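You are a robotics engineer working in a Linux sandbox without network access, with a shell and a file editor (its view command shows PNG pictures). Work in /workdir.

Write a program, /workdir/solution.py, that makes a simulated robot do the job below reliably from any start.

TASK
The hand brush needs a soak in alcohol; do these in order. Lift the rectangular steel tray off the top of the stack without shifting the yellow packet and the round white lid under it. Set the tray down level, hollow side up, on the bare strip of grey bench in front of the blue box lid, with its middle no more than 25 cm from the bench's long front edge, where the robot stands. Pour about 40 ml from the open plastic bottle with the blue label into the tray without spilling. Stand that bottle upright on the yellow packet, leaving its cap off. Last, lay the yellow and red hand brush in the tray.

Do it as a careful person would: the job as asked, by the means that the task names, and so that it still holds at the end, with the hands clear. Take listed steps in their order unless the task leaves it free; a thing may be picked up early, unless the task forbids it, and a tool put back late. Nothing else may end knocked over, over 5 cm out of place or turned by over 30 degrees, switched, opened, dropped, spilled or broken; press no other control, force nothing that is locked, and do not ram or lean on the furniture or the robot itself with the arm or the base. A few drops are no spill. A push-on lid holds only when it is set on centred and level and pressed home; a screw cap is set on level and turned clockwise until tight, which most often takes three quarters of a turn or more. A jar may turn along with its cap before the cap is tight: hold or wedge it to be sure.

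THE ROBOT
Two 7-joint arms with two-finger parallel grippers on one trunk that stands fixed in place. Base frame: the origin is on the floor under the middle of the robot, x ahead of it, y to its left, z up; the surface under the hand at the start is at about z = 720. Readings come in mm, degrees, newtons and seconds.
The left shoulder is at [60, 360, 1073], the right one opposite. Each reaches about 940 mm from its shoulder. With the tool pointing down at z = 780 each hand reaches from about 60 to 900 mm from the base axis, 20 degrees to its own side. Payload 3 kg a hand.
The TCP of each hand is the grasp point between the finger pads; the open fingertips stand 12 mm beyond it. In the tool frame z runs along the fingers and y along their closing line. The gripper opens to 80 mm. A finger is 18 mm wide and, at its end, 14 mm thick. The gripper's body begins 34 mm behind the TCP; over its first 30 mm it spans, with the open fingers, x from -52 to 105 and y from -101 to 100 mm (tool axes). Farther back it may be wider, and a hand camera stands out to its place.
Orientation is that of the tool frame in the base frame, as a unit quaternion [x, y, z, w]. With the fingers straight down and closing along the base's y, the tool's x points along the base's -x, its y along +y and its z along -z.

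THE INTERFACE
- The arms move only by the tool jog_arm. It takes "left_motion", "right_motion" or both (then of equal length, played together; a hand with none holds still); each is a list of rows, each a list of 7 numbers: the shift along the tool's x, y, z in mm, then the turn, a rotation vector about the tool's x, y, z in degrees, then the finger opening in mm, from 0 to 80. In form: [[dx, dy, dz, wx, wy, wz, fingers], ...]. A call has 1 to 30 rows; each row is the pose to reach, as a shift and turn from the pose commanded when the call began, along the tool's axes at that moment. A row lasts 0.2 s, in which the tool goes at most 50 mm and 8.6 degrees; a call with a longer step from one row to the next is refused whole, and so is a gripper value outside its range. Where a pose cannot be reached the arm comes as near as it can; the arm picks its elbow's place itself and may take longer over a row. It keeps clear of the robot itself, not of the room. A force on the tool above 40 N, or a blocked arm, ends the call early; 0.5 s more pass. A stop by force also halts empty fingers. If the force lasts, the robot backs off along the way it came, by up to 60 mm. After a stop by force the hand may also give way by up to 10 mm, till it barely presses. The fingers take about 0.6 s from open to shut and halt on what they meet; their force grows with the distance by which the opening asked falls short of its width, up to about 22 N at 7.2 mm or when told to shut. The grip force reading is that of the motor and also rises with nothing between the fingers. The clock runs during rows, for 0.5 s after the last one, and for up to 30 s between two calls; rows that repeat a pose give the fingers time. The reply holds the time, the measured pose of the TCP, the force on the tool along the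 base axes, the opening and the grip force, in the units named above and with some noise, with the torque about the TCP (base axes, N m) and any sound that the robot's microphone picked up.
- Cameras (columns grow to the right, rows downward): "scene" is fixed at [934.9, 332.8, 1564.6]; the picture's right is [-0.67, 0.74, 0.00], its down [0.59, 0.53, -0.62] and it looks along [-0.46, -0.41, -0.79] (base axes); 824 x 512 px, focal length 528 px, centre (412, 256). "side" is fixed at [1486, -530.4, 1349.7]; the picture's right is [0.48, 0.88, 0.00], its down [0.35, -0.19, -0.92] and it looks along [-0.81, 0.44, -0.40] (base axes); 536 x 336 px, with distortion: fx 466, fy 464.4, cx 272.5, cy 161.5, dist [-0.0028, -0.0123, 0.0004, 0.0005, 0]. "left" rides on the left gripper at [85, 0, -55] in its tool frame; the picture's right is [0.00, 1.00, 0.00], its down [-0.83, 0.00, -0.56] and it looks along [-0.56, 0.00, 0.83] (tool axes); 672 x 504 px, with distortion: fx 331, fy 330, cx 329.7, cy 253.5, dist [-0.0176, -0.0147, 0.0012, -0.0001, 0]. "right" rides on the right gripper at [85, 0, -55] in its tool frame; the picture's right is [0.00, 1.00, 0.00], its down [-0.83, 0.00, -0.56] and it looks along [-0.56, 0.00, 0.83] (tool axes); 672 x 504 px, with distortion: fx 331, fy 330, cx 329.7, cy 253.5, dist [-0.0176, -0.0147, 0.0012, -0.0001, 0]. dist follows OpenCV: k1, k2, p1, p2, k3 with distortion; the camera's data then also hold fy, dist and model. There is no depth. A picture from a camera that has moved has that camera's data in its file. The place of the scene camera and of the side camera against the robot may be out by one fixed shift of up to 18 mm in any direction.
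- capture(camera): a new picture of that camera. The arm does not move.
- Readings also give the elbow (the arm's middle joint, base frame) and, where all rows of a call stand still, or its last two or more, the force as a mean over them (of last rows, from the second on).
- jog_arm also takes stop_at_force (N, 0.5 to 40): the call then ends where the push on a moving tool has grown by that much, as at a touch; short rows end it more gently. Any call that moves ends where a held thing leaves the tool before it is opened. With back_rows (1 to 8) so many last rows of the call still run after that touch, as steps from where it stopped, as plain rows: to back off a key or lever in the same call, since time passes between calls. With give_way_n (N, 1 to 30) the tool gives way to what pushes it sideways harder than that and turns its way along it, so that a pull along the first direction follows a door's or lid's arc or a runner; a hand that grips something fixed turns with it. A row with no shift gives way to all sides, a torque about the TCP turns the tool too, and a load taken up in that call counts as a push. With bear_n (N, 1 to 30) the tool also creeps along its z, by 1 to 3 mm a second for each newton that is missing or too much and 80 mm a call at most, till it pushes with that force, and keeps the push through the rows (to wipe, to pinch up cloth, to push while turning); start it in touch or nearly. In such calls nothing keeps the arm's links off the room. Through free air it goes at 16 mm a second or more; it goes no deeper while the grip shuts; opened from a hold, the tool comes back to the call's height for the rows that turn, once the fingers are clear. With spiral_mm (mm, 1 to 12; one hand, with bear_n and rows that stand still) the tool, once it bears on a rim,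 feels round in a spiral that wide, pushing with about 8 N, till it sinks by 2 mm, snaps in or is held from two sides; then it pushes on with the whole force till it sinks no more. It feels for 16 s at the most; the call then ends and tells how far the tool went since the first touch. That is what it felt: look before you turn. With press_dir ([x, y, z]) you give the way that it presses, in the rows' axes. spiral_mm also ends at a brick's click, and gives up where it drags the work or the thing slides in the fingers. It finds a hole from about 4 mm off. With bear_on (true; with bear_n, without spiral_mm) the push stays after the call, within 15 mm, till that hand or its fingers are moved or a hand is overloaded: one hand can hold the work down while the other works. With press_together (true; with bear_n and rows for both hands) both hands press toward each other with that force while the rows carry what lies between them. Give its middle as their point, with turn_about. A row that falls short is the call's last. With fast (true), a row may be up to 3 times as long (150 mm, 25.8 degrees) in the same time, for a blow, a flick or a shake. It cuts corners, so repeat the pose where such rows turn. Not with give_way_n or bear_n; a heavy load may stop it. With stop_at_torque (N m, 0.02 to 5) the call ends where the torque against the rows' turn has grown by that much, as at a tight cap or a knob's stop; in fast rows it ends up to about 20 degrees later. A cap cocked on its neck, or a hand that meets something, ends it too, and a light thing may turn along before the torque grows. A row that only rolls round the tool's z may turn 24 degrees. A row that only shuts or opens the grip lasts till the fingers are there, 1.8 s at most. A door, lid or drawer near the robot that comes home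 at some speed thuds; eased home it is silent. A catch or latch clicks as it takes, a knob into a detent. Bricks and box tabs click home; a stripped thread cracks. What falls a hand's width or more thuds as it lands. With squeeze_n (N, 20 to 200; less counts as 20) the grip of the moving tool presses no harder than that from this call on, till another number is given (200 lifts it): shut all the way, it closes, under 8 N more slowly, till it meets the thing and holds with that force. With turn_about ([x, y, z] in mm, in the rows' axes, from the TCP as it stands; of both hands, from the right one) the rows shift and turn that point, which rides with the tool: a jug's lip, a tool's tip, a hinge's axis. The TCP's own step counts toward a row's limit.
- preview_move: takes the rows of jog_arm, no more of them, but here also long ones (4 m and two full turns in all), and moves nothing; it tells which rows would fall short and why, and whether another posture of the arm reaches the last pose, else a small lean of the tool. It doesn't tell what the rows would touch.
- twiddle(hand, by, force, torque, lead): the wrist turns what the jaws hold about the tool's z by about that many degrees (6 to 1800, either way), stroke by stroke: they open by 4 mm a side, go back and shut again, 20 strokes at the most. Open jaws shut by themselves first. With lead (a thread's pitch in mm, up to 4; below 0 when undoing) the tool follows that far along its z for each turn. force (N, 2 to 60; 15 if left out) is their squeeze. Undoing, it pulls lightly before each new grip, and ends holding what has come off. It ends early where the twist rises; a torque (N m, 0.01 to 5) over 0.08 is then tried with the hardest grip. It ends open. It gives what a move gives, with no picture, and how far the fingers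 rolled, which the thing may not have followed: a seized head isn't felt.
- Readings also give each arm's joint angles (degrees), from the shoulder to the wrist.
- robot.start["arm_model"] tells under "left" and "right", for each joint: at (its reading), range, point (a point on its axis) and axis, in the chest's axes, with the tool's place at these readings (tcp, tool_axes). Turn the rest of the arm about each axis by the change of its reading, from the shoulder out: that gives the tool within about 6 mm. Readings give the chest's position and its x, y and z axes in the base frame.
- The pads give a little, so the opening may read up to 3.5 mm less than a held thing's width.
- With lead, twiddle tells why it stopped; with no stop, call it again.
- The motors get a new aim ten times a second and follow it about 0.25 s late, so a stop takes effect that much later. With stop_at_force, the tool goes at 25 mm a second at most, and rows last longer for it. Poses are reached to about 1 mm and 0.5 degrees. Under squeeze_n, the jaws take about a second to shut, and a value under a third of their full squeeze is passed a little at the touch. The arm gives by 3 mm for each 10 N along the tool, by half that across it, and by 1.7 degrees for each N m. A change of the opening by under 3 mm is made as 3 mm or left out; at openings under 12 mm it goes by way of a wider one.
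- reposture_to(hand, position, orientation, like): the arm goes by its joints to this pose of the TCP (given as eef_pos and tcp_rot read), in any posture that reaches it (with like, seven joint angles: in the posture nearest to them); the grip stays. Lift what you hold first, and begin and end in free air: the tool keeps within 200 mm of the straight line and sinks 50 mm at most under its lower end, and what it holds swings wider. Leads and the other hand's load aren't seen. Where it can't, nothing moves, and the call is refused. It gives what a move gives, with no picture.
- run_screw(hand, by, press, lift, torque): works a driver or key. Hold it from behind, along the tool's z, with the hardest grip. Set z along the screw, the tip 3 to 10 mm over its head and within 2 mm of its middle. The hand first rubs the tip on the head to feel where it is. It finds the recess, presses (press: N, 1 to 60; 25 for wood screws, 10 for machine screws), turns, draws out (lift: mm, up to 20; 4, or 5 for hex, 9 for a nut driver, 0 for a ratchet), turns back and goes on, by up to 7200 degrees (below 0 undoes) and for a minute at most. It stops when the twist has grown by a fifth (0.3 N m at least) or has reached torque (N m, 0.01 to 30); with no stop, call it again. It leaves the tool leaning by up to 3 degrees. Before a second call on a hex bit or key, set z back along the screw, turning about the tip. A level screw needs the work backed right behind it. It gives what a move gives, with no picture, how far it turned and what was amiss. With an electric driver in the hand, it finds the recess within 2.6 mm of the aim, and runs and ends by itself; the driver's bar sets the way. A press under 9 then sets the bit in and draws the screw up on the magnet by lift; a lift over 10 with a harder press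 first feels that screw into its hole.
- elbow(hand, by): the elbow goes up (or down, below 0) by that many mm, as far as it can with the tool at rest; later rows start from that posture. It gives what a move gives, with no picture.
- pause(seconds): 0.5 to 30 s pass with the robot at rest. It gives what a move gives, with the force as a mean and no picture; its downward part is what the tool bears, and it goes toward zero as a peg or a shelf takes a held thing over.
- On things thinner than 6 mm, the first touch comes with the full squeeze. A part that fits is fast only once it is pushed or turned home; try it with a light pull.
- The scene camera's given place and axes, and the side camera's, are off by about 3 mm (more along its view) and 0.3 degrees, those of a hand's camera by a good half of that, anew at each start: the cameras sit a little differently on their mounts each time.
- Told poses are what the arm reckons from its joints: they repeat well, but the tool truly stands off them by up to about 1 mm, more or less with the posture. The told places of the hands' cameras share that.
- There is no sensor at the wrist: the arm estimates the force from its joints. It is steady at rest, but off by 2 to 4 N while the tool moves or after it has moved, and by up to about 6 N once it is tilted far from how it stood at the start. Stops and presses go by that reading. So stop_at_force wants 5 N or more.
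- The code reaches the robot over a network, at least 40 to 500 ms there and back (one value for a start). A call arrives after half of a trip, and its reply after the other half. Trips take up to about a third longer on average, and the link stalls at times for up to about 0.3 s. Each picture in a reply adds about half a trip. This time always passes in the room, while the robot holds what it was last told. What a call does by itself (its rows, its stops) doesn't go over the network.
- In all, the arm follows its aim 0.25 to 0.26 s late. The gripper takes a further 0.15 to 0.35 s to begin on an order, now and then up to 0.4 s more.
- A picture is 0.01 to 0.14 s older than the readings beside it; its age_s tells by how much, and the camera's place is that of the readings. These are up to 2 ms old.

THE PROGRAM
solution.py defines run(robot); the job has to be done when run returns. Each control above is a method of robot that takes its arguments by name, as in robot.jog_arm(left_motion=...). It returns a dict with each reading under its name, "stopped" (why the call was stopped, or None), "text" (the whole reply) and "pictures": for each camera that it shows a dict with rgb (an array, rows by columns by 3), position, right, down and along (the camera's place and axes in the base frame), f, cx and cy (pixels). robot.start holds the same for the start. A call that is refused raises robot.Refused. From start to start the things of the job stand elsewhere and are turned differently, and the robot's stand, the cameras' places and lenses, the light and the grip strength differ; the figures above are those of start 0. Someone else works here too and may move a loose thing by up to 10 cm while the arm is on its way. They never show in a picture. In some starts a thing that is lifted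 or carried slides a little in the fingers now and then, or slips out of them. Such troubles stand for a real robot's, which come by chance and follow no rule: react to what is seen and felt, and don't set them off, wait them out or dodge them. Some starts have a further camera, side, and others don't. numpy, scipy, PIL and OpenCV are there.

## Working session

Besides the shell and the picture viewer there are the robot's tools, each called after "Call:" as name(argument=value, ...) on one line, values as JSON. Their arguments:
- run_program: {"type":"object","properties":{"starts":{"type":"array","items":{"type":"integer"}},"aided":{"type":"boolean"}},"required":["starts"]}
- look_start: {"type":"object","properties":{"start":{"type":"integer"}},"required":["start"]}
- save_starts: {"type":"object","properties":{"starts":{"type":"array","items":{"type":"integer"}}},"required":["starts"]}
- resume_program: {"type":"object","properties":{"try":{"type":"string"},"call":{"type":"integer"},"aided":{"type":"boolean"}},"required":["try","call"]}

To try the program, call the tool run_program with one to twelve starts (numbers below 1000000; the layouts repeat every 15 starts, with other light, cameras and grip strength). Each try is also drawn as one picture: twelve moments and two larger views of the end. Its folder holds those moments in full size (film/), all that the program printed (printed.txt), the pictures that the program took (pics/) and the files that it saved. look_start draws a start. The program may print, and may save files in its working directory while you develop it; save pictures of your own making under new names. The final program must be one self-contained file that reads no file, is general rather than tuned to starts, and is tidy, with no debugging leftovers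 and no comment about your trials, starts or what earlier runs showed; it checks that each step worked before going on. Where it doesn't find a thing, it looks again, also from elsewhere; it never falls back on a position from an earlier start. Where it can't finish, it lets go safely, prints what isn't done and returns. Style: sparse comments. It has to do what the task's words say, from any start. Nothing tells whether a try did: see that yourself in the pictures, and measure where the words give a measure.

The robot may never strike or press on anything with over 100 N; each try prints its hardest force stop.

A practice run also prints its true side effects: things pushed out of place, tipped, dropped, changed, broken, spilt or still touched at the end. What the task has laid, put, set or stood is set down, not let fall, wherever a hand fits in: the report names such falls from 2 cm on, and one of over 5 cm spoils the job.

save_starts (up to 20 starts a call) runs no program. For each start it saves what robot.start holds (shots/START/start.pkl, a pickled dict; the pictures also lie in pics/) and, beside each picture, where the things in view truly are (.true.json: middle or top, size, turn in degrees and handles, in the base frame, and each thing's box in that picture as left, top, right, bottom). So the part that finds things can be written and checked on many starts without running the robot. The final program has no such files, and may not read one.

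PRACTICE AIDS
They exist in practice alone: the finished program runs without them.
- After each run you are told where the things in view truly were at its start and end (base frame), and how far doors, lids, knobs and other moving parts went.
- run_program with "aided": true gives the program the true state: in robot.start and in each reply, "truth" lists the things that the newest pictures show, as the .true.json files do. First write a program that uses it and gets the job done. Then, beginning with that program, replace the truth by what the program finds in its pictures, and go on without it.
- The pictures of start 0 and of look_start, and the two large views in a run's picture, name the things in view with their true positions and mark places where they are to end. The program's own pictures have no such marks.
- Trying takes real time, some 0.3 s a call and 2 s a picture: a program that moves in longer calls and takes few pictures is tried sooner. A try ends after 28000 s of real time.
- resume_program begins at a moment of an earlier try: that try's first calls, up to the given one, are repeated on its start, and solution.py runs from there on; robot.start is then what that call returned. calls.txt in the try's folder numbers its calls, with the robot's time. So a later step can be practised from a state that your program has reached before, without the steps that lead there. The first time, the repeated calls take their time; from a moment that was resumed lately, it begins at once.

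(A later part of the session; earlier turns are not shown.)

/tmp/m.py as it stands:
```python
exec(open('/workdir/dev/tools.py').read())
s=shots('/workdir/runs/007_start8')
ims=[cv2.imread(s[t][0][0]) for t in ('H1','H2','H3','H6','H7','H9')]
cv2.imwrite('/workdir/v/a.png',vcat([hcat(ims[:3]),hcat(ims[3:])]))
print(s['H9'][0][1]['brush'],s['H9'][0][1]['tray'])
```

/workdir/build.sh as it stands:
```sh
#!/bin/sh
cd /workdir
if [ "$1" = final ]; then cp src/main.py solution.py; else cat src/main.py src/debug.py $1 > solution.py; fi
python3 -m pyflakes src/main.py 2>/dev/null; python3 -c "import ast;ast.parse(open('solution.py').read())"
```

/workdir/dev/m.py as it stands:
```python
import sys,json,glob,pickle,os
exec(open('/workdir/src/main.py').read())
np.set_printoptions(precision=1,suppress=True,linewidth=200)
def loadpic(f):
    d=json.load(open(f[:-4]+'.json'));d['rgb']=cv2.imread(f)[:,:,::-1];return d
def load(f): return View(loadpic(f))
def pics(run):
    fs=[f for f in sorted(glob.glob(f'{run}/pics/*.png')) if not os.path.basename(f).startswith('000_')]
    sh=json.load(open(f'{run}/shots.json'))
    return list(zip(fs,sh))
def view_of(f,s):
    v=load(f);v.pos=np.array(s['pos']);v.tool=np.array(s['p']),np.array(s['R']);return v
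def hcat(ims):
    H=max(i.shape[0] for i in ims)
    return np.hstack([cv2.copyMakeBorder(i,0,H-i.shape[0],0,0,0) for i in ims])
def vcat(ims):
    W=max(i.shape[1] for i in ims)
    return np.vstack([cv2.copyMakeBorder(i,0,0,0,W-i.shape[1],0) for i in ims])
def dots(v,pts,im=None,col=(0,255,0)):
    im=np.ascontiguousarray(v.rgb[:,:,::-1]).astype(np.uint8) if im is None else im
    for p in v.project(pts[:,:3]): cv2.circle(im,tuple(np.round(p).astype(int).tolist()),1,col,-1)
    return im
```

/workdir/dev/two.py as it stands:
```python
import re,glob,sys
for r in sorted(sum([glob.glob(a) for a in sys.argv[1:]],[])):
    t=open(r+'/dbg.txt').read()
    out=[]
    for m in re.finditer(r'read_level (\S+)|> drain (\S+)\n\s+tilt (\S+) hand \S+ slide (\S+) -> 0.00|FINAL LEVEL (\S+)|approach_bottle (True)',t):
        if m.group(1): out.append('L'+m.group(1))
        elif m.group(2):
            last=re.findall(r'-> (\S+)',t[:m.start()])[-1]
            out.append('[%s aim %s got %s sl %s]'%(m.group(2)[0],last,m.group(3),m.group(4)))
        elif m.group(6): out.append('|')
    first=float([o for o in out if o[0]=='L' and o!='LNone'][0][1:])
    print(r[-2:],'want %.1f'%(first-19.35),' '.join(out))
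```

Call:
run_program(starts=[103,112,113,114,115,116,117,118,119,120,121,122])

```text
start 103: the program ran to its end; ended at 162 s after 106 calls; force stops 0; side effects: none; picture: runs/037_start103/film.png
truly, at the start (base frame, mm): steel dish for used swabs middle [380.0, 0.0, 771.0], turned -90.0 degrees; bench front top [378.0, 170.0, 720.0], turned -90.0 degrees; alcohol refill bottle middle [346.0, -385.0, 795.0], turned -36.0 degrees; yellow taped packet middle [380.0, 0.0, 747.0], turned -90.0 degrees; yellow hand brush middle [820.0, 62.0, 732.0], turned -73.0 degrees; black right sandal middle [716.0, 260.0, 760.0], turned 136.0 degrees; pale blue toothbrush middle [715.0, 91.0, 727.0], turned 95.0 degrees; blue screw cap middle [500.0, -250.0, 728.0], turned -90.0 degrees; white wipe middle [775.0, -91.0, 750.0], its own corners [[770.0, -13.0, 747.0], [708.0, -155.0, 721.0], [822.0, -179.0, 720.0], [794.0, -19.0, 744.0]], 58% lying open; steel pump dish middle [930.0, 242.0, 815.0], slid to -0.0 (shut 0.0, open 6.0); steel pump collar middle [930.0, 242.0, 768.0], turned -81.0 degrees; cream brush cup middle [610.0, -570.0, 768.0], turned -90.0 degrees; yellow tape roll middle [780.0, -48.0, 735.0], turned -50.0 degrees; white bowl middle [918.0, 130.0, 750.0], turned -90.0 degrees; glass pump bottle middle [930.0, 242.0, 760.0], turned -81.0 degrees; white pail lid middle [380.0, 0.0, 726.0], turned -90.0 degrees
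truly, at the end (base frame, mm): steel dish for used swabs middle [406.0, 214.0, 729.0], turned -90.0 degrees; bench front top [378.0, 170.0, 720.0], turned -90.0 degrees; alcohol refill bottle middle [381.0, -4.0, 837.0], turned -24.0 degrees; yellow taped packet middle [380.0, 0.0, 747.0], turned -90.0 degrees; yellow hand brush middle [406.0, 236.0, 738.0], turned -91.0 degrees; blue screw cap middle [500.0, -250.0, 728.0], turned -90.0 degrees; cream brush cup middle [610.0, -570.0, 768.0], turned -90.0 degrees; black right sandal middle [716.0, 260.0, 760.0], turned 136.0 degrees
truly, parts that move: steel pump dish slides from 0 (shut) to 6 (open) mm: -0 at the start, -0 to -0 on the way, -0 at the end
Poured about 35 ml.
All steps are done.

start 112: the program ran to its end; ended at 143 s after 106 calls; force stops 0; side effects: none; picture: runs/037_start112/film.png
truly, at the start (base frame, mm): steel dish for used swabs middle [380.0, 0.0, 771.0], turned -90.0 degrees; bench front top [378.0, 170.0, 720.0], turned -90.0 degrees; alcohol refill bottle middle [504.0, -39.0, 795.0], turned -101.0 degrees; yellow taped packet middle [380.0, 0.0, 747.0], turned -90.0 degrees; yellow hand brush middle [820.0, 62.0, 732.0], turned -73.0 degrees; black right sandal middle [716.0, 259.0, 760.0], turned 136.0 degrees; blue screw cap middle [500.0, -250.0, 728.0], turned -90.0 degrees; pale blue toothbrush middle [715.0, 91.0, 727.0], turned 95.0 degrees; white wipe middle [775.0, -91.0, 750.0], its own corners [[769.0, -13.0, 747.0], [708.0, -155.0, 721.0], [822.0, -179.0, 720.0], [794.0, -19.0, 744.0]], 58% lying open; steel pump dish middle [930.0, 242.0, 815.0], slid to -0.0 (shut 0.0, open 6.0); steel pump collar middle [930.0, 242.0, 768.0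], turned -81.0 degrees; yellow tape roll middle [780.0, -48.0, 735.0], turned -50.0 degrees; cotton swab middle [868.0, 389.0, 747.0], turned -74.0 degrees; cotton swab middle [867.0, 384.0, 741.0], turned -66.0 degrees; cotton swab middle [865.0, 395.0, 743.0], turned -99.0 degrees; cotton swab middle [870.0, 394.0, 743.0], turned -99.0 degrees
truly, at the end (base frame, mm): steel dish for used swabs middle [404.0, 215.0, 729.0], turned -90.0 degrees; bench front top [378.0, 170.0, 720.0], turned -90.0 degrees; alcohol refill bottle middle [380.0, -4.0, 837.0], turned -56.0 degrees; yellow taped packet middle [380.0, 0.0, 747.0], turned -90.0 degrees; yellow hand brush middle [403.0, 236.0, 738.0], turned -90.0 degrees; blue screw cap middle [500.0, -250.0, 728.0], turned -90.0 degrees; cream brush cup middle [610.0, -570.0, 768.0], turned -90.0 degrees; black right sandal middle [716.0, 259.0, 760.0], turned 136.0 degrees
truly, parts that move: steel pump dish slides from 0 (shut) to 6 (open) mm: -0 at the start, -0 to -0 on the way, -0 at the end
Poured about 44 ml.
All steps are done.

start 113: the program ran to its end; ended at 145 s after 107 calls; force stops 0; side effects: none; picture: runs/037_start113/film.png
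truly, at the start (base frame, mm): steel dish for used swabs middle [430.0, 50.0, 771.0], turned -90.0 degrees; bench front top [428.0, 220.0, 720.0], turned -90.0 degrees; alcohol refill bottle middle [383.0, -257.0, 795.0], turned 8.0 degrees; yellow taped packet middle [430.0, 50.0, 747.0], turned -90.0 degrees; yellow hand brush middle [870.0, 112.0, 732.0], turned -73.0 degrees; blue screw cap middle [550.0, -200.0, 728.0], turned -90.0 degrees; white wipe middle [825.0, -41.0, 750.0], its own corners [[820.0, 37.0, 747.0], [758.0, -105.0, 721.0], [872.0, -129.0, 720.0], [844.0, 31.0, 744.0]], 58% lying open; white pail lid middle [430.0, 50.0, 726.0], turned -90.0 degrees; yellow tape roll middle [830.0, 2.0, 735.0], turned -50.0 degrees
truly, at the end (base frame, mm): steel dish for used swabs middle [454.0, 264.0, 729.0], turned -90.0 degrees; bench front top [428.0, 220.0, 720.0], turned -90.0 degrees; alcohol refill bottle middle [430.0, 47.0, 837.0], turned 18.0 degrees; yellow taped packet middle [430.0, 50.0, 747.0], turned -90.0 degrees; yellow hand brush middle [451.0, 287.0, 738.0], turned -90.0 degrees; blue screw cap middle [550.0, -200.0, 728.0], turned -90.0 degrees; cream brush cup middle [660.0, -520.0, 768.0], turned -90.0 degrees; black right sandal middle [766.0, 310.0, 760.0], turned 136.0 degrees
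truly, parts that move: steel pump dish slides from 0 (shut) to 6 (open) mm: -0 at the start, -0 to -0 on the way, -0 at the end
Poured about 39 ml.
All steps are done.

start 114: the program ran to its end; ended at 137 s after 107 calls; force stops 0; side effects: none; picture: runs/037_start114/film.png
truly, at the start (base frame, mm): steel dish for used swabs middle [430.0, 50.0, 771.0], turned -90.0 degrees; bench front top [428.0, 220.0, 720.0], turned -90.0 degrees; alcohol refill bottle middle [387.0, -306.0, 795.0], turned 5.0 degrees; yellow taped packet middle [430.0, 50.0, 747.0], turned -90.0 degrees; yellow hand brush middle [870.0, 112.0, 732.0], turned -73.0 degrees; blue screw cap middle [550.0, -200.0, 728.0], turned -90.0 degrees; white pail lid middle [430.0, 50.0, 726.0], turned -90.0 degrees; cream brush cup middle [660.0, -520.0, 768.0], turned -90.0 degrees
truly, at the end (base frame, mm): steel dish for used swabs middle [453.0, 261.0, 729.0], turned -90.0 degrees; bench front top [428.0, 220.0, 720.0], turned -90.0 degrees; alcohol refill bottle middle [430.0, 45.0, 837.0], turned 14.0 degrees; yellow taped packet middle [430.0, 50.0, 747.0], turned -90.0 degrees; yellow hand brush middle [450.0, 284.0, 738.0], turned -90.0 degrees; blue screw cap middle [550.0, -200.0, 728.0], turned -90.0 degrees; cream brush cup middle [660.0, -520.0, 768.0], turned -90.0 degrees; black right sandal middle [766.0, 309.0, 760.0], turned 136.0 degrees
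truly, parts that move: steel pump dish slides from 0 (shut) to 6 (open) mm: -0 at the start, -0 to -0 on the way, -0 at the end
Poured about 36 ml.
All steps are done.

start 115: the program ran to its end; ended at 148 s after 106 calls; force stops 0; side effects: none; picture: runs/037_start115/film.png
truly, at the start (base frame, mm): steel dish for used swabs middle [380.0, 0.0, 771.0], turned -90.0 degrees; bench front top [378.0, 170.0, 720.0], turned -90.0 degrees; alcohol refill bottle middle [469.0, -382.0, 795.0], turned -85.0 degrees; yellow taped packet middle [380.0, 0.0, 747.0], turned -90.0 degrees; yellow hand brush middle [820.0, 62.0, 732.0], turned -73.0 degrees; black right sandal middle [716.0, 259.0, 760.0], turned 136.0 degrees; pale blue toothbrush middle [715.0, 91.0, 727.0], turned 95.0 degrees; steel pump dish middle [930.0, 242.0, 815.0], slid to -0.0 (shut 0.0, open 6.0); blue screw cap middle [500.0, -250.0, 728.0], turned -90.0 degrees; cream brush cup middle [610.0, -570.0, 768.0], turned -90.0 degrees; steel pump collar middle [930.0, 242.0, 768.0], turned -81.0 degrees; glass pump bottle middle [930.0, 242.0, 760.0], turned -81.0 degrees; cotton swab middle [868.0, 389.0, 747.0], turned -74.0 degrees; white bowl middle [918.0, 130.0, 750.0], turned -90.0 degrees; cotton swab middle [867.0, 384.0, 741.0], turned -66.0 degrees; cotton swab middle [865.0, 395.0, 743.0], turned -99.0 degrees
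truly, at the end (base frame, mm): steel dish for used swabs middle [405.0, 215.0, 729.0], turned -90.0 degrees; bench front top [378.0, 170.0, 720.0], turned -90.0 degrees; alcohol refill bottle middle [380.0, -3.0, 837.0], turned -50.0 degrees; yellow taped packet middle [380.0, 0.0, 747.0], turned -90.0 degrees; yellow hand brush middle [403.0, 237.0, 738.0], turned -91.0 degrees; blue screw cap middle [500.0, -250.0, 728.0], turned -90.0 degrees; cream brush cup middle [610.0, -570.0, 768.0], turned -90.0 degrees; black right sandal middle [716.0, 259.0, 760.0], turned 136.0 degrees
truly, parts that move: steel pump dish slides from 0 (shut) to 6 (open) mm: -0 at the start, -0 to -0 on the way, -0 at the end
Poured about 38 ml.
All steps are done.

start 116: the program ran to its end; ended at 143 s after 106 calls; force stops 0; side effects: none; picture: runs/037_start116/film.png
truly, at the start (base frame, mm): steel dish for used swabs middle [380.0, 0.0, 771.0], turned -90.0 degrees; bench front top [378.0, 170.0, 720.0], turned -90.0 degrees; alcohol refill bottle middle [287.0, -350.0, 795.0], turned 156.0 degrees; yellow taped packet middle [380.0, 0.0, 747.0], turned -90.0 degrees; yellow hand brush middle [820.0, 62.0, 732.0], turned -73.0 degrees; blue screw cap middle [500.0, -250.0, 728.0], turned -90.0 degrees; white wipe middle [775.0, -91.0, 750.0], its own corners [[769.0, -13.0, 747.0], [708.0, -155.0, 721.0], [822.0, -179.0, 720.0], [794.0, -19.0, 744.0]], 58% lying open; white pail lid middle [380.0, 0.0, 726.0], turned -90.0 degrees; black right sandal middle [716.0, 259.0, 760.0], turned 136.0 degrees; yellow tape roll middle [780.0, -48.0, 735.0], turned -50.0 degrees; pale blue toothbrush middle [715.0, 91.0, 727.0], turned 95.0 degrees
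truly, at the end (base frame, mm): steel dish for used swabs middle [402.0, 212.0, 729.0], turned -90.0 degrees; bench front top [378.0, 170.0, 720.0], turned -90.0 degrees; alcohol refill bottle middle [380.0, -5.0, 837.0], turned 159.0 degrees; yellow taped packet middle [380.0, 0.0, 747.0], turned -90.0 degrees; yellow hand brush middle [403.0, 238.0, 738.0], turned -90.0 degrees; blue screw cap middle [500.0, -250.0, 728.0], turned -90.0 degrees; cream brush cup middle [610.0, -570.0, 768.0], turned -90.0 degrees; black right sandal middle [716.0, 259.0, 760.0], turned 136.0 degrees
truly, parts that move: steel pump dish slides from 0 (shut) to 6 (open) mm: -0 at the start, -0 to -0 on the way, -0 at the end
Poured about 44 ml.
All steps are done.

start 117: the program ran to its end; ended at 157 s after 106 calls; force stops 0; side effects: none; picture: runs/037_start117/film.png
truly, at the start (base frame, mm): steel dish for used swabs middle [380.0, -50.0, 771.0], turned -90.0 degrees; bench front top [378.0, 120.0, 720.0], turned -90.0 degrees; alcohol refill bottle middle [348.0, -279.0, 795.0], turned 98.0 degrees; yellow taped packet middle [380.0, -50.0, 747.0], turned -90.0 degrees; yellow hand brush middle [820.0, 12.0, 732.0], turned -73.0 degrees; blue screw cap middle [500.0, -300.0, 728.0], turned -90.0 degrees; black right sandal middle [716.0, 209.0, 760.0], turned 136.0 degrees; pale blue toothbrush middle [715.0, 41.0, 727.0], turned 95.0 degrees; white wipe middle [775.0, -141.0, 750.0], its own corners [[769.0, -63.0, 747.0], [708.0, -205.0, 721.0], [821.0, -229.0, 720.0], [794.0, -69.0, 744.0]], 58% lying open
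truly, at the end (base frame, mm): steel dish for used swabs middle [405.0, 163.0, 729.0], turned -90.0 degrees; bench front top [378.0, 120.0, 720.0], turned -90.0 degrees; alcohol refill bottle middle [378.0, -54.0, 837.0], turned 110.0 degrees; yellow taped packet middle [380.0, -50.0, 747.0], turned -90.0 degrees; yellow hand brush middle [403.0, 185.0, 738.0], turned -91.0 degrees; blue screw cap middle [500.0, -300.0, 728.0], turned -90.0 degrees; cream brush cup middle [610.0, -620.0, 768.0], turned -90.0 degrees; white pail lid middle [380.0, -50.0, 726.0], turned -90.0 degrees
truly, parts that move: steel pump dish slides from 0 (shut) to 6 (open) mm: -0 at the start, -0 to -0 on the way, -0 at the end
Poured about 42 ml.
All steps are done.

start 118: the program ran to its end; ended at 153 s after 106 calls; force stops 0; side effects: none; picture: runs/037_start118/film.png
truly, at the start (base frame, mm): steel dish for used swabs middle [380.0, 0.0, 771.0], turned -90.0 degrees; bench front top [378.0, 170.0, 720.0], turned -90.0 degrees; alcohol refill bottle middle [346.0, -385.0, 795.0], turned -36.0 degrees; yellow taped packet middle [380.0, 0.0, 747.0], turned -90.0 degrees; yellow hand brush middle [820.0, 62.0, 732.0], turned -73.0 degrees; blue screw cap middle [500.0, -250.0, 728.0], turned -90.0 degrees; black right sandal middle [716.0, 259.0, 760.0], turned 136.0 degrees; pale blue toothbrush middle [715.0, 91.0, 727.0], turned 95.0 degrees; white wipe middle [775.0, -91.0, 750.0], its own corners [[769.0, -13.0, 747.0], [708.0, -155.0, 721.0], [822.0, -179.0, 720.0], [794.0, -19.0, 744.0]], 58% lying open; white pail lid middle [380.0, 0.0, 726.0], turned -90.0 degrees; steel pump dish middle [930.0, 242.0, 815.0], slid to -0.0 (shut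 0.0, open 6.0)
truly, at the end (base frame, mm): steel dish for used swabs middle [408.0, 215.0, 729.0], turned -90.0 degrees; bench front top [378.0, 170.0, 720.0], turned -90.0 degrees; alcohol refill bottle middle [379.0, -1.0, 837.0], turned -24.0 degrees; yellow taped packet middle [380.0, 0.0, 747.0], turned -90.0 degrees; yellow hand brush middle [408.0, 237.0, 738.0], turned -91.0 degrees; blue screw cap middle [500.0, -250.0, 728.0], turned -90.0 degrees; cream brush cup middle [610.0, -570.0, 768.0], turned -90.0 degrees; black right sandal middle [716.0, 259.0, 760.0], turned 136.0 degrees
truly, parts that move: steel pump dish slides from 0 (shut) to 6 (open) mm: -0 at the start, -0 to -0 on the way, -0 at the end
Poured about 39 ml.
All steps are done.

start 119: the program ran to its end; ended at 189 s after 106 calls; force stops 0; side effects: none; picture: runs/037_start119/film.png
truly, at the start (base frame, mm): steel dish for used swabs middle [380.0, 50.0, 771.0], turned -90.0 degrees; bench front top [378.0, 220.0, 720.0], turned -90.0 degrees; alcohol refill bottle middle [456.0, -298.0, 795.0], turned 76.0 degrees; yellow taped packet middle [380.0, 50.0, 747.0], turned -90.0 degrees; yellow hand brush middle [820.0, 112.0, 732.0], turned -73.0 degrees; blue screw cap middle [500.0, -200.0, 728.0], turned -90.0 degrees; black right sandal middle [716.0, 309.0, 760.0], turned 136.0 degrees; pale blue toothbrush middle [715.0, 141.0, 727.0], turned 95.0 degrees; white pail lid middle [380.0, 50.0, 726.0], turned -90.0 degrees; white wipe middle [775.0, -41.0, 750.0], its own corners [[770.0, 37.0, 747.0], [708.0, -105.0, 721.0], [822.0, -129.0, 720.0], [794.0, 31.0, 744.0]], 58% lying open; cream brush cup middle [610.0, -520.0, 768.0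], turned -90.0 degrees; yellow tape roll middle [780.0, 2.0, 735.0], turned -50.0 degrees
truly, at the end (base frame, mm): steel dish for used swabs middle [404.0, 263.0, 729.0], turned -90.0 degrees; bench front top [378.0, 220.0, 720.0], turned -90.0 degrees; alcohol refill bottle middle [377.0, 47.0, 837.0], turned 109.0 degrees; yellow taped packet middle [380.0, 50.0, 747.0], turned -90.0 degrees; yellow hand brush middle [402.0, 287.0, 738.0], turned -90.0 degrees; blue screw cap middle [500.0, -200.0, 728.0], turned -90.0 degrees; cream brush cup middle [610.0, -520.0, 768.0], turned -90.0 degrees; black right sandal middle [716.0, 309.0, 760.0], turned 136.0 degrees
truly, parts that move: steel pump dish slides from 0 (shut) to 6 (open) mm: -0 at the start, -0 to -0 on the way, -0 at the end
Poured about 43 ml.
All steps are done.

start 120: the program ran to its end; ended at 146 s after 107 calls; force stops 0; side effects: none; picture: runs/037_start120/film.png
truly, at the start (base frame, mm): steel dish for used swabs middle [380.0, 0.0, 771.0], turned -90.0 degrees; bench front top [378.0, 170.0, 720.0], turned -90.0 degrees; alcohol refill bottle middle [275.0, -195.0, 795.0], turned 88.0 degrees; yellow taped packet middle [380.0, 0.0, 747.0], turned -90.0 degrees; yellow hand brush middle [820.0, 62.0, 732.0], turned -73.0 degrees; blue screw cap middle [500.0, -250.0, 728.0], turned -90.0 degrees; black right sandal middle [716.0, 260.0, 760.0], turned 136.0 degrees; pale blue toothbrush middle [715.0, 91.0, 727.0], turned 95.0 degrees; cream brush cup middle [610.0, -570.0, 768.0], turned -90.0 degrees; white wipe middle [775.0, -91.0, 750.0], its own corners [[770.0, -13.0, 747.0], [708.0, -155.0, 721.0], [822.0, -179.0, 720.0], [794.0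, -19.0, 744.0]], 58% lying open; white pail lid middle [380.0, 0.0, 726.0], turned -90.0 degrees
truly, at the end (base frame, mm): steel dish for used swabs middle [404.0, 214.0, 729.0], turned -90.0 degrees; bench front top [378.0, 170.0, 720.0], turned -90.0 degrees; alcohol refill bottle middle [378.0, -4.0, 837.0], turned 85.0 degrees; yellow taped packet middle [380.0, 0.0, 747.0], turned -90.0 degrees; yellow hand brush middle [404.0, 237.0, 738.0], turned -91.0 degrees; blue screw cap middle [500.0, -250.0, 728.0], turned -90.0 degrees; cream brush cup middle [610.0, -570.0, 768.0], turned -90.0 degrees; black right sandal middle [716.0, 260.0, 760.0], turned 136.0 degrees
truly, parts that move: steel pump dish slides from 0 (shut) to 6 (open) mm: -0 at the start, -0 to -0 on the way, -0 at the end
Poured about 41 ml.
All steps are done.

start 121: the program ran to its end; ended at 166 s after 106 calls; force stops 0; side effects: none; picture: runs/037_start121/film.png
truly, at the start (base frame, mm): steel dish for used swabs middle [430.0, 50.0, 771.0], turned -90.0 degrees; bench front top [428.0, 220.0, 720.0], turned -90.0 degrees; alcohol refill bottle middle [386.0, -75.0, 795.0], turned -88.0 degrees; yellow taped packet middle [430.0, 50.0, 747.0], turned -90.0 degrees; yellow hand brush middle [870.0, 112.0, 732.0], turned -73.0 degrees; blue screw cap middle [550.0, -200.0, 728.0], turned -90.0 degrees; white wipe middle [825.0, -41.0, 750.0], its own corners [[820.0, 37.0, 747.0], [758.0, -105.0, 721.0], [872.0, -129.0, 720.0], [844.0, 31.0, 744.0]], 58% lying open; yellow tape roll middle [830.0, 2.0, 735.0], turned -50.0 degrees; white pail lid middle [430.0, 50.0, 726.0], turned -90.0 degrees; black right sandal middle [766.0, 310.0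, 760.0], turned 136.0 degrees; pale blue toothbrush middle [765.0, 141.0, 727.0], turned 95.0 degrees
truly, at the end (base frame, mm): steel dish for used swabs middle [455.0, 266.0, 729.0], turned -90.0 degrees; bench front top [428.0, 220.0, 720.0], turned -90.0 degrees; alcohol refill bottle middle [428.0, 47.0, 837.0], turned -78.0 degrees; yellow taped packet middle [430.0, 50.0, 747.0], turned -90.0 degrees; yellow hand brush middle [453.0, 289.0, 738.0], turned -90.0 degrees; blue screw cap middle [550.0, -200.0, 728.0], turned -90.0 degrees; cream brush cup middle [660.0, -520.0, 768.0], turned -90.0 degrees; black right sandal middle [766.0, 310.0, 760.0], turned 136.0 degrees
truly, parts that move: steel pump dish slides from 0 (shut) to 6 (open) mm: -0 at the start, -0 to -0 on the way, -0 at the end
Poured about 37 ml.
All steps are done.

start 122: the program ran to its end; ended at 151 s after 106 calls; force stops 0; side effects: none; picture: runs/037_start122/film.png
truly, at the start (base frame, mm): steel dish for used swabs middle [430.0, 50.0, 771.0], turned -90.0 degrees; bench front top [428.0, 220.0, 720.0], turned -90.0 degrees; alcohol refill bottle middle [393.0, -254.0, 795.0], turned 8.0 degrees; yellow taped packet middle [430.0, 50.0, 747.0], turned -90.0 degrees; yellow hand brush middle [870.0, 112.0, 732.0], turned -73.0 degrees; blue screw cap middle [550.0, -200.0, 728.0], turned -90.0 degrees; white pail lid middle [430.0, 50.0, 726.0], turned -90.0 degrees
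truly, at the end (base frame, mm): steel dish for used swabs middle [457.0, 264.0, 729.0], turned -90.0 degrees; bench front top [428.0, 220.0, 720.0], turned -90.0 degrees; alcohol refill bottle middle [429.0, 46.0, 837.0], turned 20.0 degrees; yellow taped packet middle [430.0, 50.0, 747.0], turned -90.0 degrees; yellow hand brush middle [457.0, 288.0, 738.0], turned -91.0 degrees; blue screw cap middle [550.0, -200.0, 728.0], turned -90.0 degrees; cream brush cup middle [660.0, -520.0, 768.0], turned -90.0 degrees; black right sandal middle [766.0, 309.0, 760.0], turned 136.0 degrees
truly, parts that move: steel pump dish slides from 0 (shut) to 6 (open) mm: -0 at the start, -0 to -0 on the way, -0 at the end
Poured about 37 ml.
All steps are done.
```

```bash
cd /workdir; python3 dev/two.py 'runs/037*'; python3 /tmp/h.py | tail -1; grep -E 'snap (approach|check|stand|place)' runs/037_start103/dbg.txt | sed 's/.*snap \(\S*\) .*, \([0-9.]*\))$/\1 \2/' | tr '\n' ' '
```

```text
03 want 40.4 | L59.75 [T aim 87.46 got 87.25 sl -0.01] L43.00 L41.75
12 want 58.9 | L78.25 [T aim 82.93 got 83.17 sl 0.14] L57.00 L57.00
13 want 58.4 | L77.75 [T aim 83.05 got 82.87 sl 0.10] L59.00 L60.25
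14 want 51.9 | L71.25 [T aim 84.62 got 84.73 sl -3.52] L54.00 L53.75
15 want 37.6 | L57.00 [T aim 88.17 got 88.28 sl -0.08] L38.50 L37.00
16 want 41.6 | L61.00 [T aim 87.14 got 87.72 sl 0.19] L39.50 L39.25
17 want 53.9 | L73.25 [T aim 84.13 got 84.03 sl 0.31] L53.00 L53.75
18 want 50.9 | L70.25 [T aim 84.86 got 85.09 sl -0.07] L51.25 L51.25
19 want 51.9 | L71.25 [T aim 84.62 got 84.60 sl 0.10] L50.50 L50.00
20 want 45.9 | L65.25 [T aim 86.08 got 86.20 sl 0.20] L45.25 L46.00
21 want 43.6 | L63.00 [T aim 86.64 got 86.67 sl 0.16] L45.25 L45.75
22 want 56.6 | L76.00 [T aim 83.47 got 83.24 sl 0.20] L58.25 L59.25
037 -1.9(2.5) 2.4(3.3) -0.5(2.9) -0.6(3.3) 0.5(4.2) 2.5(2.7) -2.2(3.2) 4.1(2.8) 0.1(3.1) -3.6(3.1) -1.8(2.7)
place_tray 0.23 approach_bottle 0.36 approach_bottle 0.39 approach_bottle 0.33 approach_bottle 0.38 approach_bottle 0.34 approach_bottle 0.42 approach_bottle 0.34 approach_bottle 0.33 approach_bottle 0.30 check 0.43 check 0.48 check 0.51 check 0.50 check 0.51 check 0.43 check 0.41 check 0.38 check 0.38 check 0.38 check 0.38 check 0.51 check 0.51 check 0.49 check 0.50 check 0.51 stand_bottle 0.33 
```

```bash
cd /workdir; cat dev/slides2.py; python3 dev/slides2.py 2>&1 | tail -40 | cut -c1-220
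```

```text
import re,glob,numpy as np
for r in sorted(glob.glob('runs/0[0-3]*')):
    try: L=open(r+'/dbg.txt').read().splitlines(); sol=open(r+'/solution.py').read()
    except OSError: continue
    if 'inject' in sol or '_run0' in sol and '_TARGETS' not in sol or 'snap check' not in '\n'.join(L): continue
    out=[];prev=None;t=t0=0;who='';tl='';dist=0;p0=None;n=0
    for l in L:
        m=re.match(r'(\d+) r (\S+) \[(.*?)\].*w=(\S+)(.*)',l)
        if m:
            t=int(m.group(1));who=m.group(2);p=np.array(eval(m.group(3)))
            if p0 is not None: dist+=np.linalg.norm(p-p0)
            p0=p
            if 'left the' in m.group(5): out.append('DROP@%ds/%dmm'%(t-t0,dist))
        if 'approach_bottle True' in l: prev=np.zeros(5);t0=t;dist=0;out.append('|');tl=''
        m=re.search(r'tilt (\S+) .*-> (\S+)',l)
        if m: tl='%.0f>%.0f'%(float(m.group(1)),float(m.group(2)))
        m=re.search(r'snap check \(\[(.*?)\], (\S+)\)',l)
        if m and float(m.group(2))>0.24 and prev is not None:
            s=np.array(eval(m.group(1)))
            if np.linalg.norm(s[:3]-prev[:3])>1.2: out.append('%s%s@%ds/%dmm(%.0fmm,%+.1f°)'%(who[:7],tl if who in('tip','pause') else '',t-t0,dist,np.linalg.norm(s[:3]-prev[:3]),s[3]-prev[3]))
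            prev=s
    if any(o!='|' for o in out): print(r[5:].replace('_start',':'),' '.join(out))
    else: print('.',end='')
015:34 | dose@8s/543mm(4mm,-2.6°) carry_b@46s/963mm(4mm,+1.7°)
015:35 | dose@11s/615mm(7mm,-3.9°)
.015:37 | set_fin@0s/0mm(1mm,+0.1°) dose@7s/315mm(20mm,+0.3°) tip50>66@18s/420mm(3mm,+3.3°) tip63>0@22s/504mm(3mm,+2.3°) tip85>0@50s/745mm(3mm,+3.2°) tip50>66@60s/834mm(7mm,+7.7°) tip-0>50@83s/1106mm(6mm,+6.1°) tip44>0@8
.015:39 | dose@11s/627mm(4mm,-1.8°)
015:40 | set_fin@0s/0mm(2mm,+0.2°)
015:41 | set_fin@0s/0mm(2mm,+0.0°)
.016:37 | set_fin@0s/0mm(2mm,+0.1°) tip86>0@40s/434mm(2mm,+2.4°)
028:54 | set_fin@0s/0mm(2mm,-0.3°)
028:55 | carry_b@49s/944mm(5mm,-4.1°) set_bot@50s/949mm(3mm,-2.7°)
028:56 | set_fin@0s/0mm(2mm,-0.0°)
.028:58 | carry_b@50s/965mm(2mm,-0.1°)
.........029:68 | carry_b@10s/506mm(4mm,-2.9°)
....029:73 | take_bo@5s/56mm(13mm,+0.1°) |
029:74 | set_fin@0s/0mm(1mm,+0.1°)
..029:77 | tip84>0@41s/708mm(3mm,-0.8°)
..030:12 | set_fin@0s/0mm(2mm,+0.2°)
030:14 | carry_b@11s/376mm(2mm,+0.5°)
..030:5 | set_fin@0s/0mm(2mm,+0.1°) take_bo@3s/57mm(5mm,-3.6°) tip87>0@42s/590mm(3mm,-0.3°)
030:6 | set_fin@0s/0mm(2mm,-0.0°)
030:9 | tip51>67@18s/199mm(5mm,+3.3°) tip63>0@22s/281mm(4mm,+0.4°) set_bot@32s/385mm(2mm,-2.5°) | take_bo@3s/56mm(40mm,-0.2°) |
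031:1 | take_bo@3s/55mm(15mm,-0.1°) | tip83>0@47s/793mm(4mm,-3.5°)
031:11 | set_fin@0s/0mm(3mm,-0.1°) take_bo@3s/58mm(1mm,-0.3°)
.031:19 | set_fin@0s/0mm(1mm,+0.4°) carry_b@10s/330mm(2mm,+0.5°)
..034:95 | carry_b@10s/532mm(3mm,-2.1°) carry_b@55s/903mm(4mm,-4.0°)
.035:60 | set_fin@0s/0mm(2mm,+0.0°)
035:71 | take_bo@4s/57mm(12mm,+0.0°) | set_fin@0s/0mm(1mm,-0.2°) carry_b@11s/563mm(3mm,-0.2°)
..035:77 | tip82>0@42s/711mm(5mm,+1.6°)
.035:95 | tip83>0@85s/949mm(3mm,+1.0°) pause83>0@89s/952mm(3mm,+2.5°)
035:98 | set_fin@0s/0mm(1mm,+0.2°)
036:102 | set_fin@0s/0mm(3mm,-0.0°)
..036:106 | set_fin@0s/0mm(1mm,+0.2°)
036:107 | set_fin@0s/0mm(1mm,+0.2°) tip49>65@24s/587mm(4mm,+1.2°) tip63>0@29s/665mm(6mm,-0.6°) carry_b@41s/1118mm(6mm,-5.9°) | tip85>0@53s/722mm(6mm,-0.8°) carry_b@61s/889mm(4mm,-2.3°)
.036:109 | set_fin@0s/0mm(1mm,+0.1°)
036:110 | set_fin@0s/0mm(2mm,-0.1°)
036:111 | carry_b@9s/332mm(5mm,+0.0°) carry_b@50s/728mm(5mm,-3.2°)
..037:113 | set_fin@0s/0mm(2mm,+0.1°)
037:114 | set_fin@0s/0mm(1mm,-0.2°) carry_b@10s/549mm(5mm,-3.4°) tip85>0@39s/768mm(3mm,+2.6°)
037:115 | set_fin@0s/0mm(2mm,-0.1°)
....037:120 | carry_b@45s/801mm(2mm,+0.2°)
..
```

```bash
cd /workdir; cp src/main.py src/main_v8.py; ./build.sh final; cmp solution.py src/main.py && echo same
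```

```text
same
```

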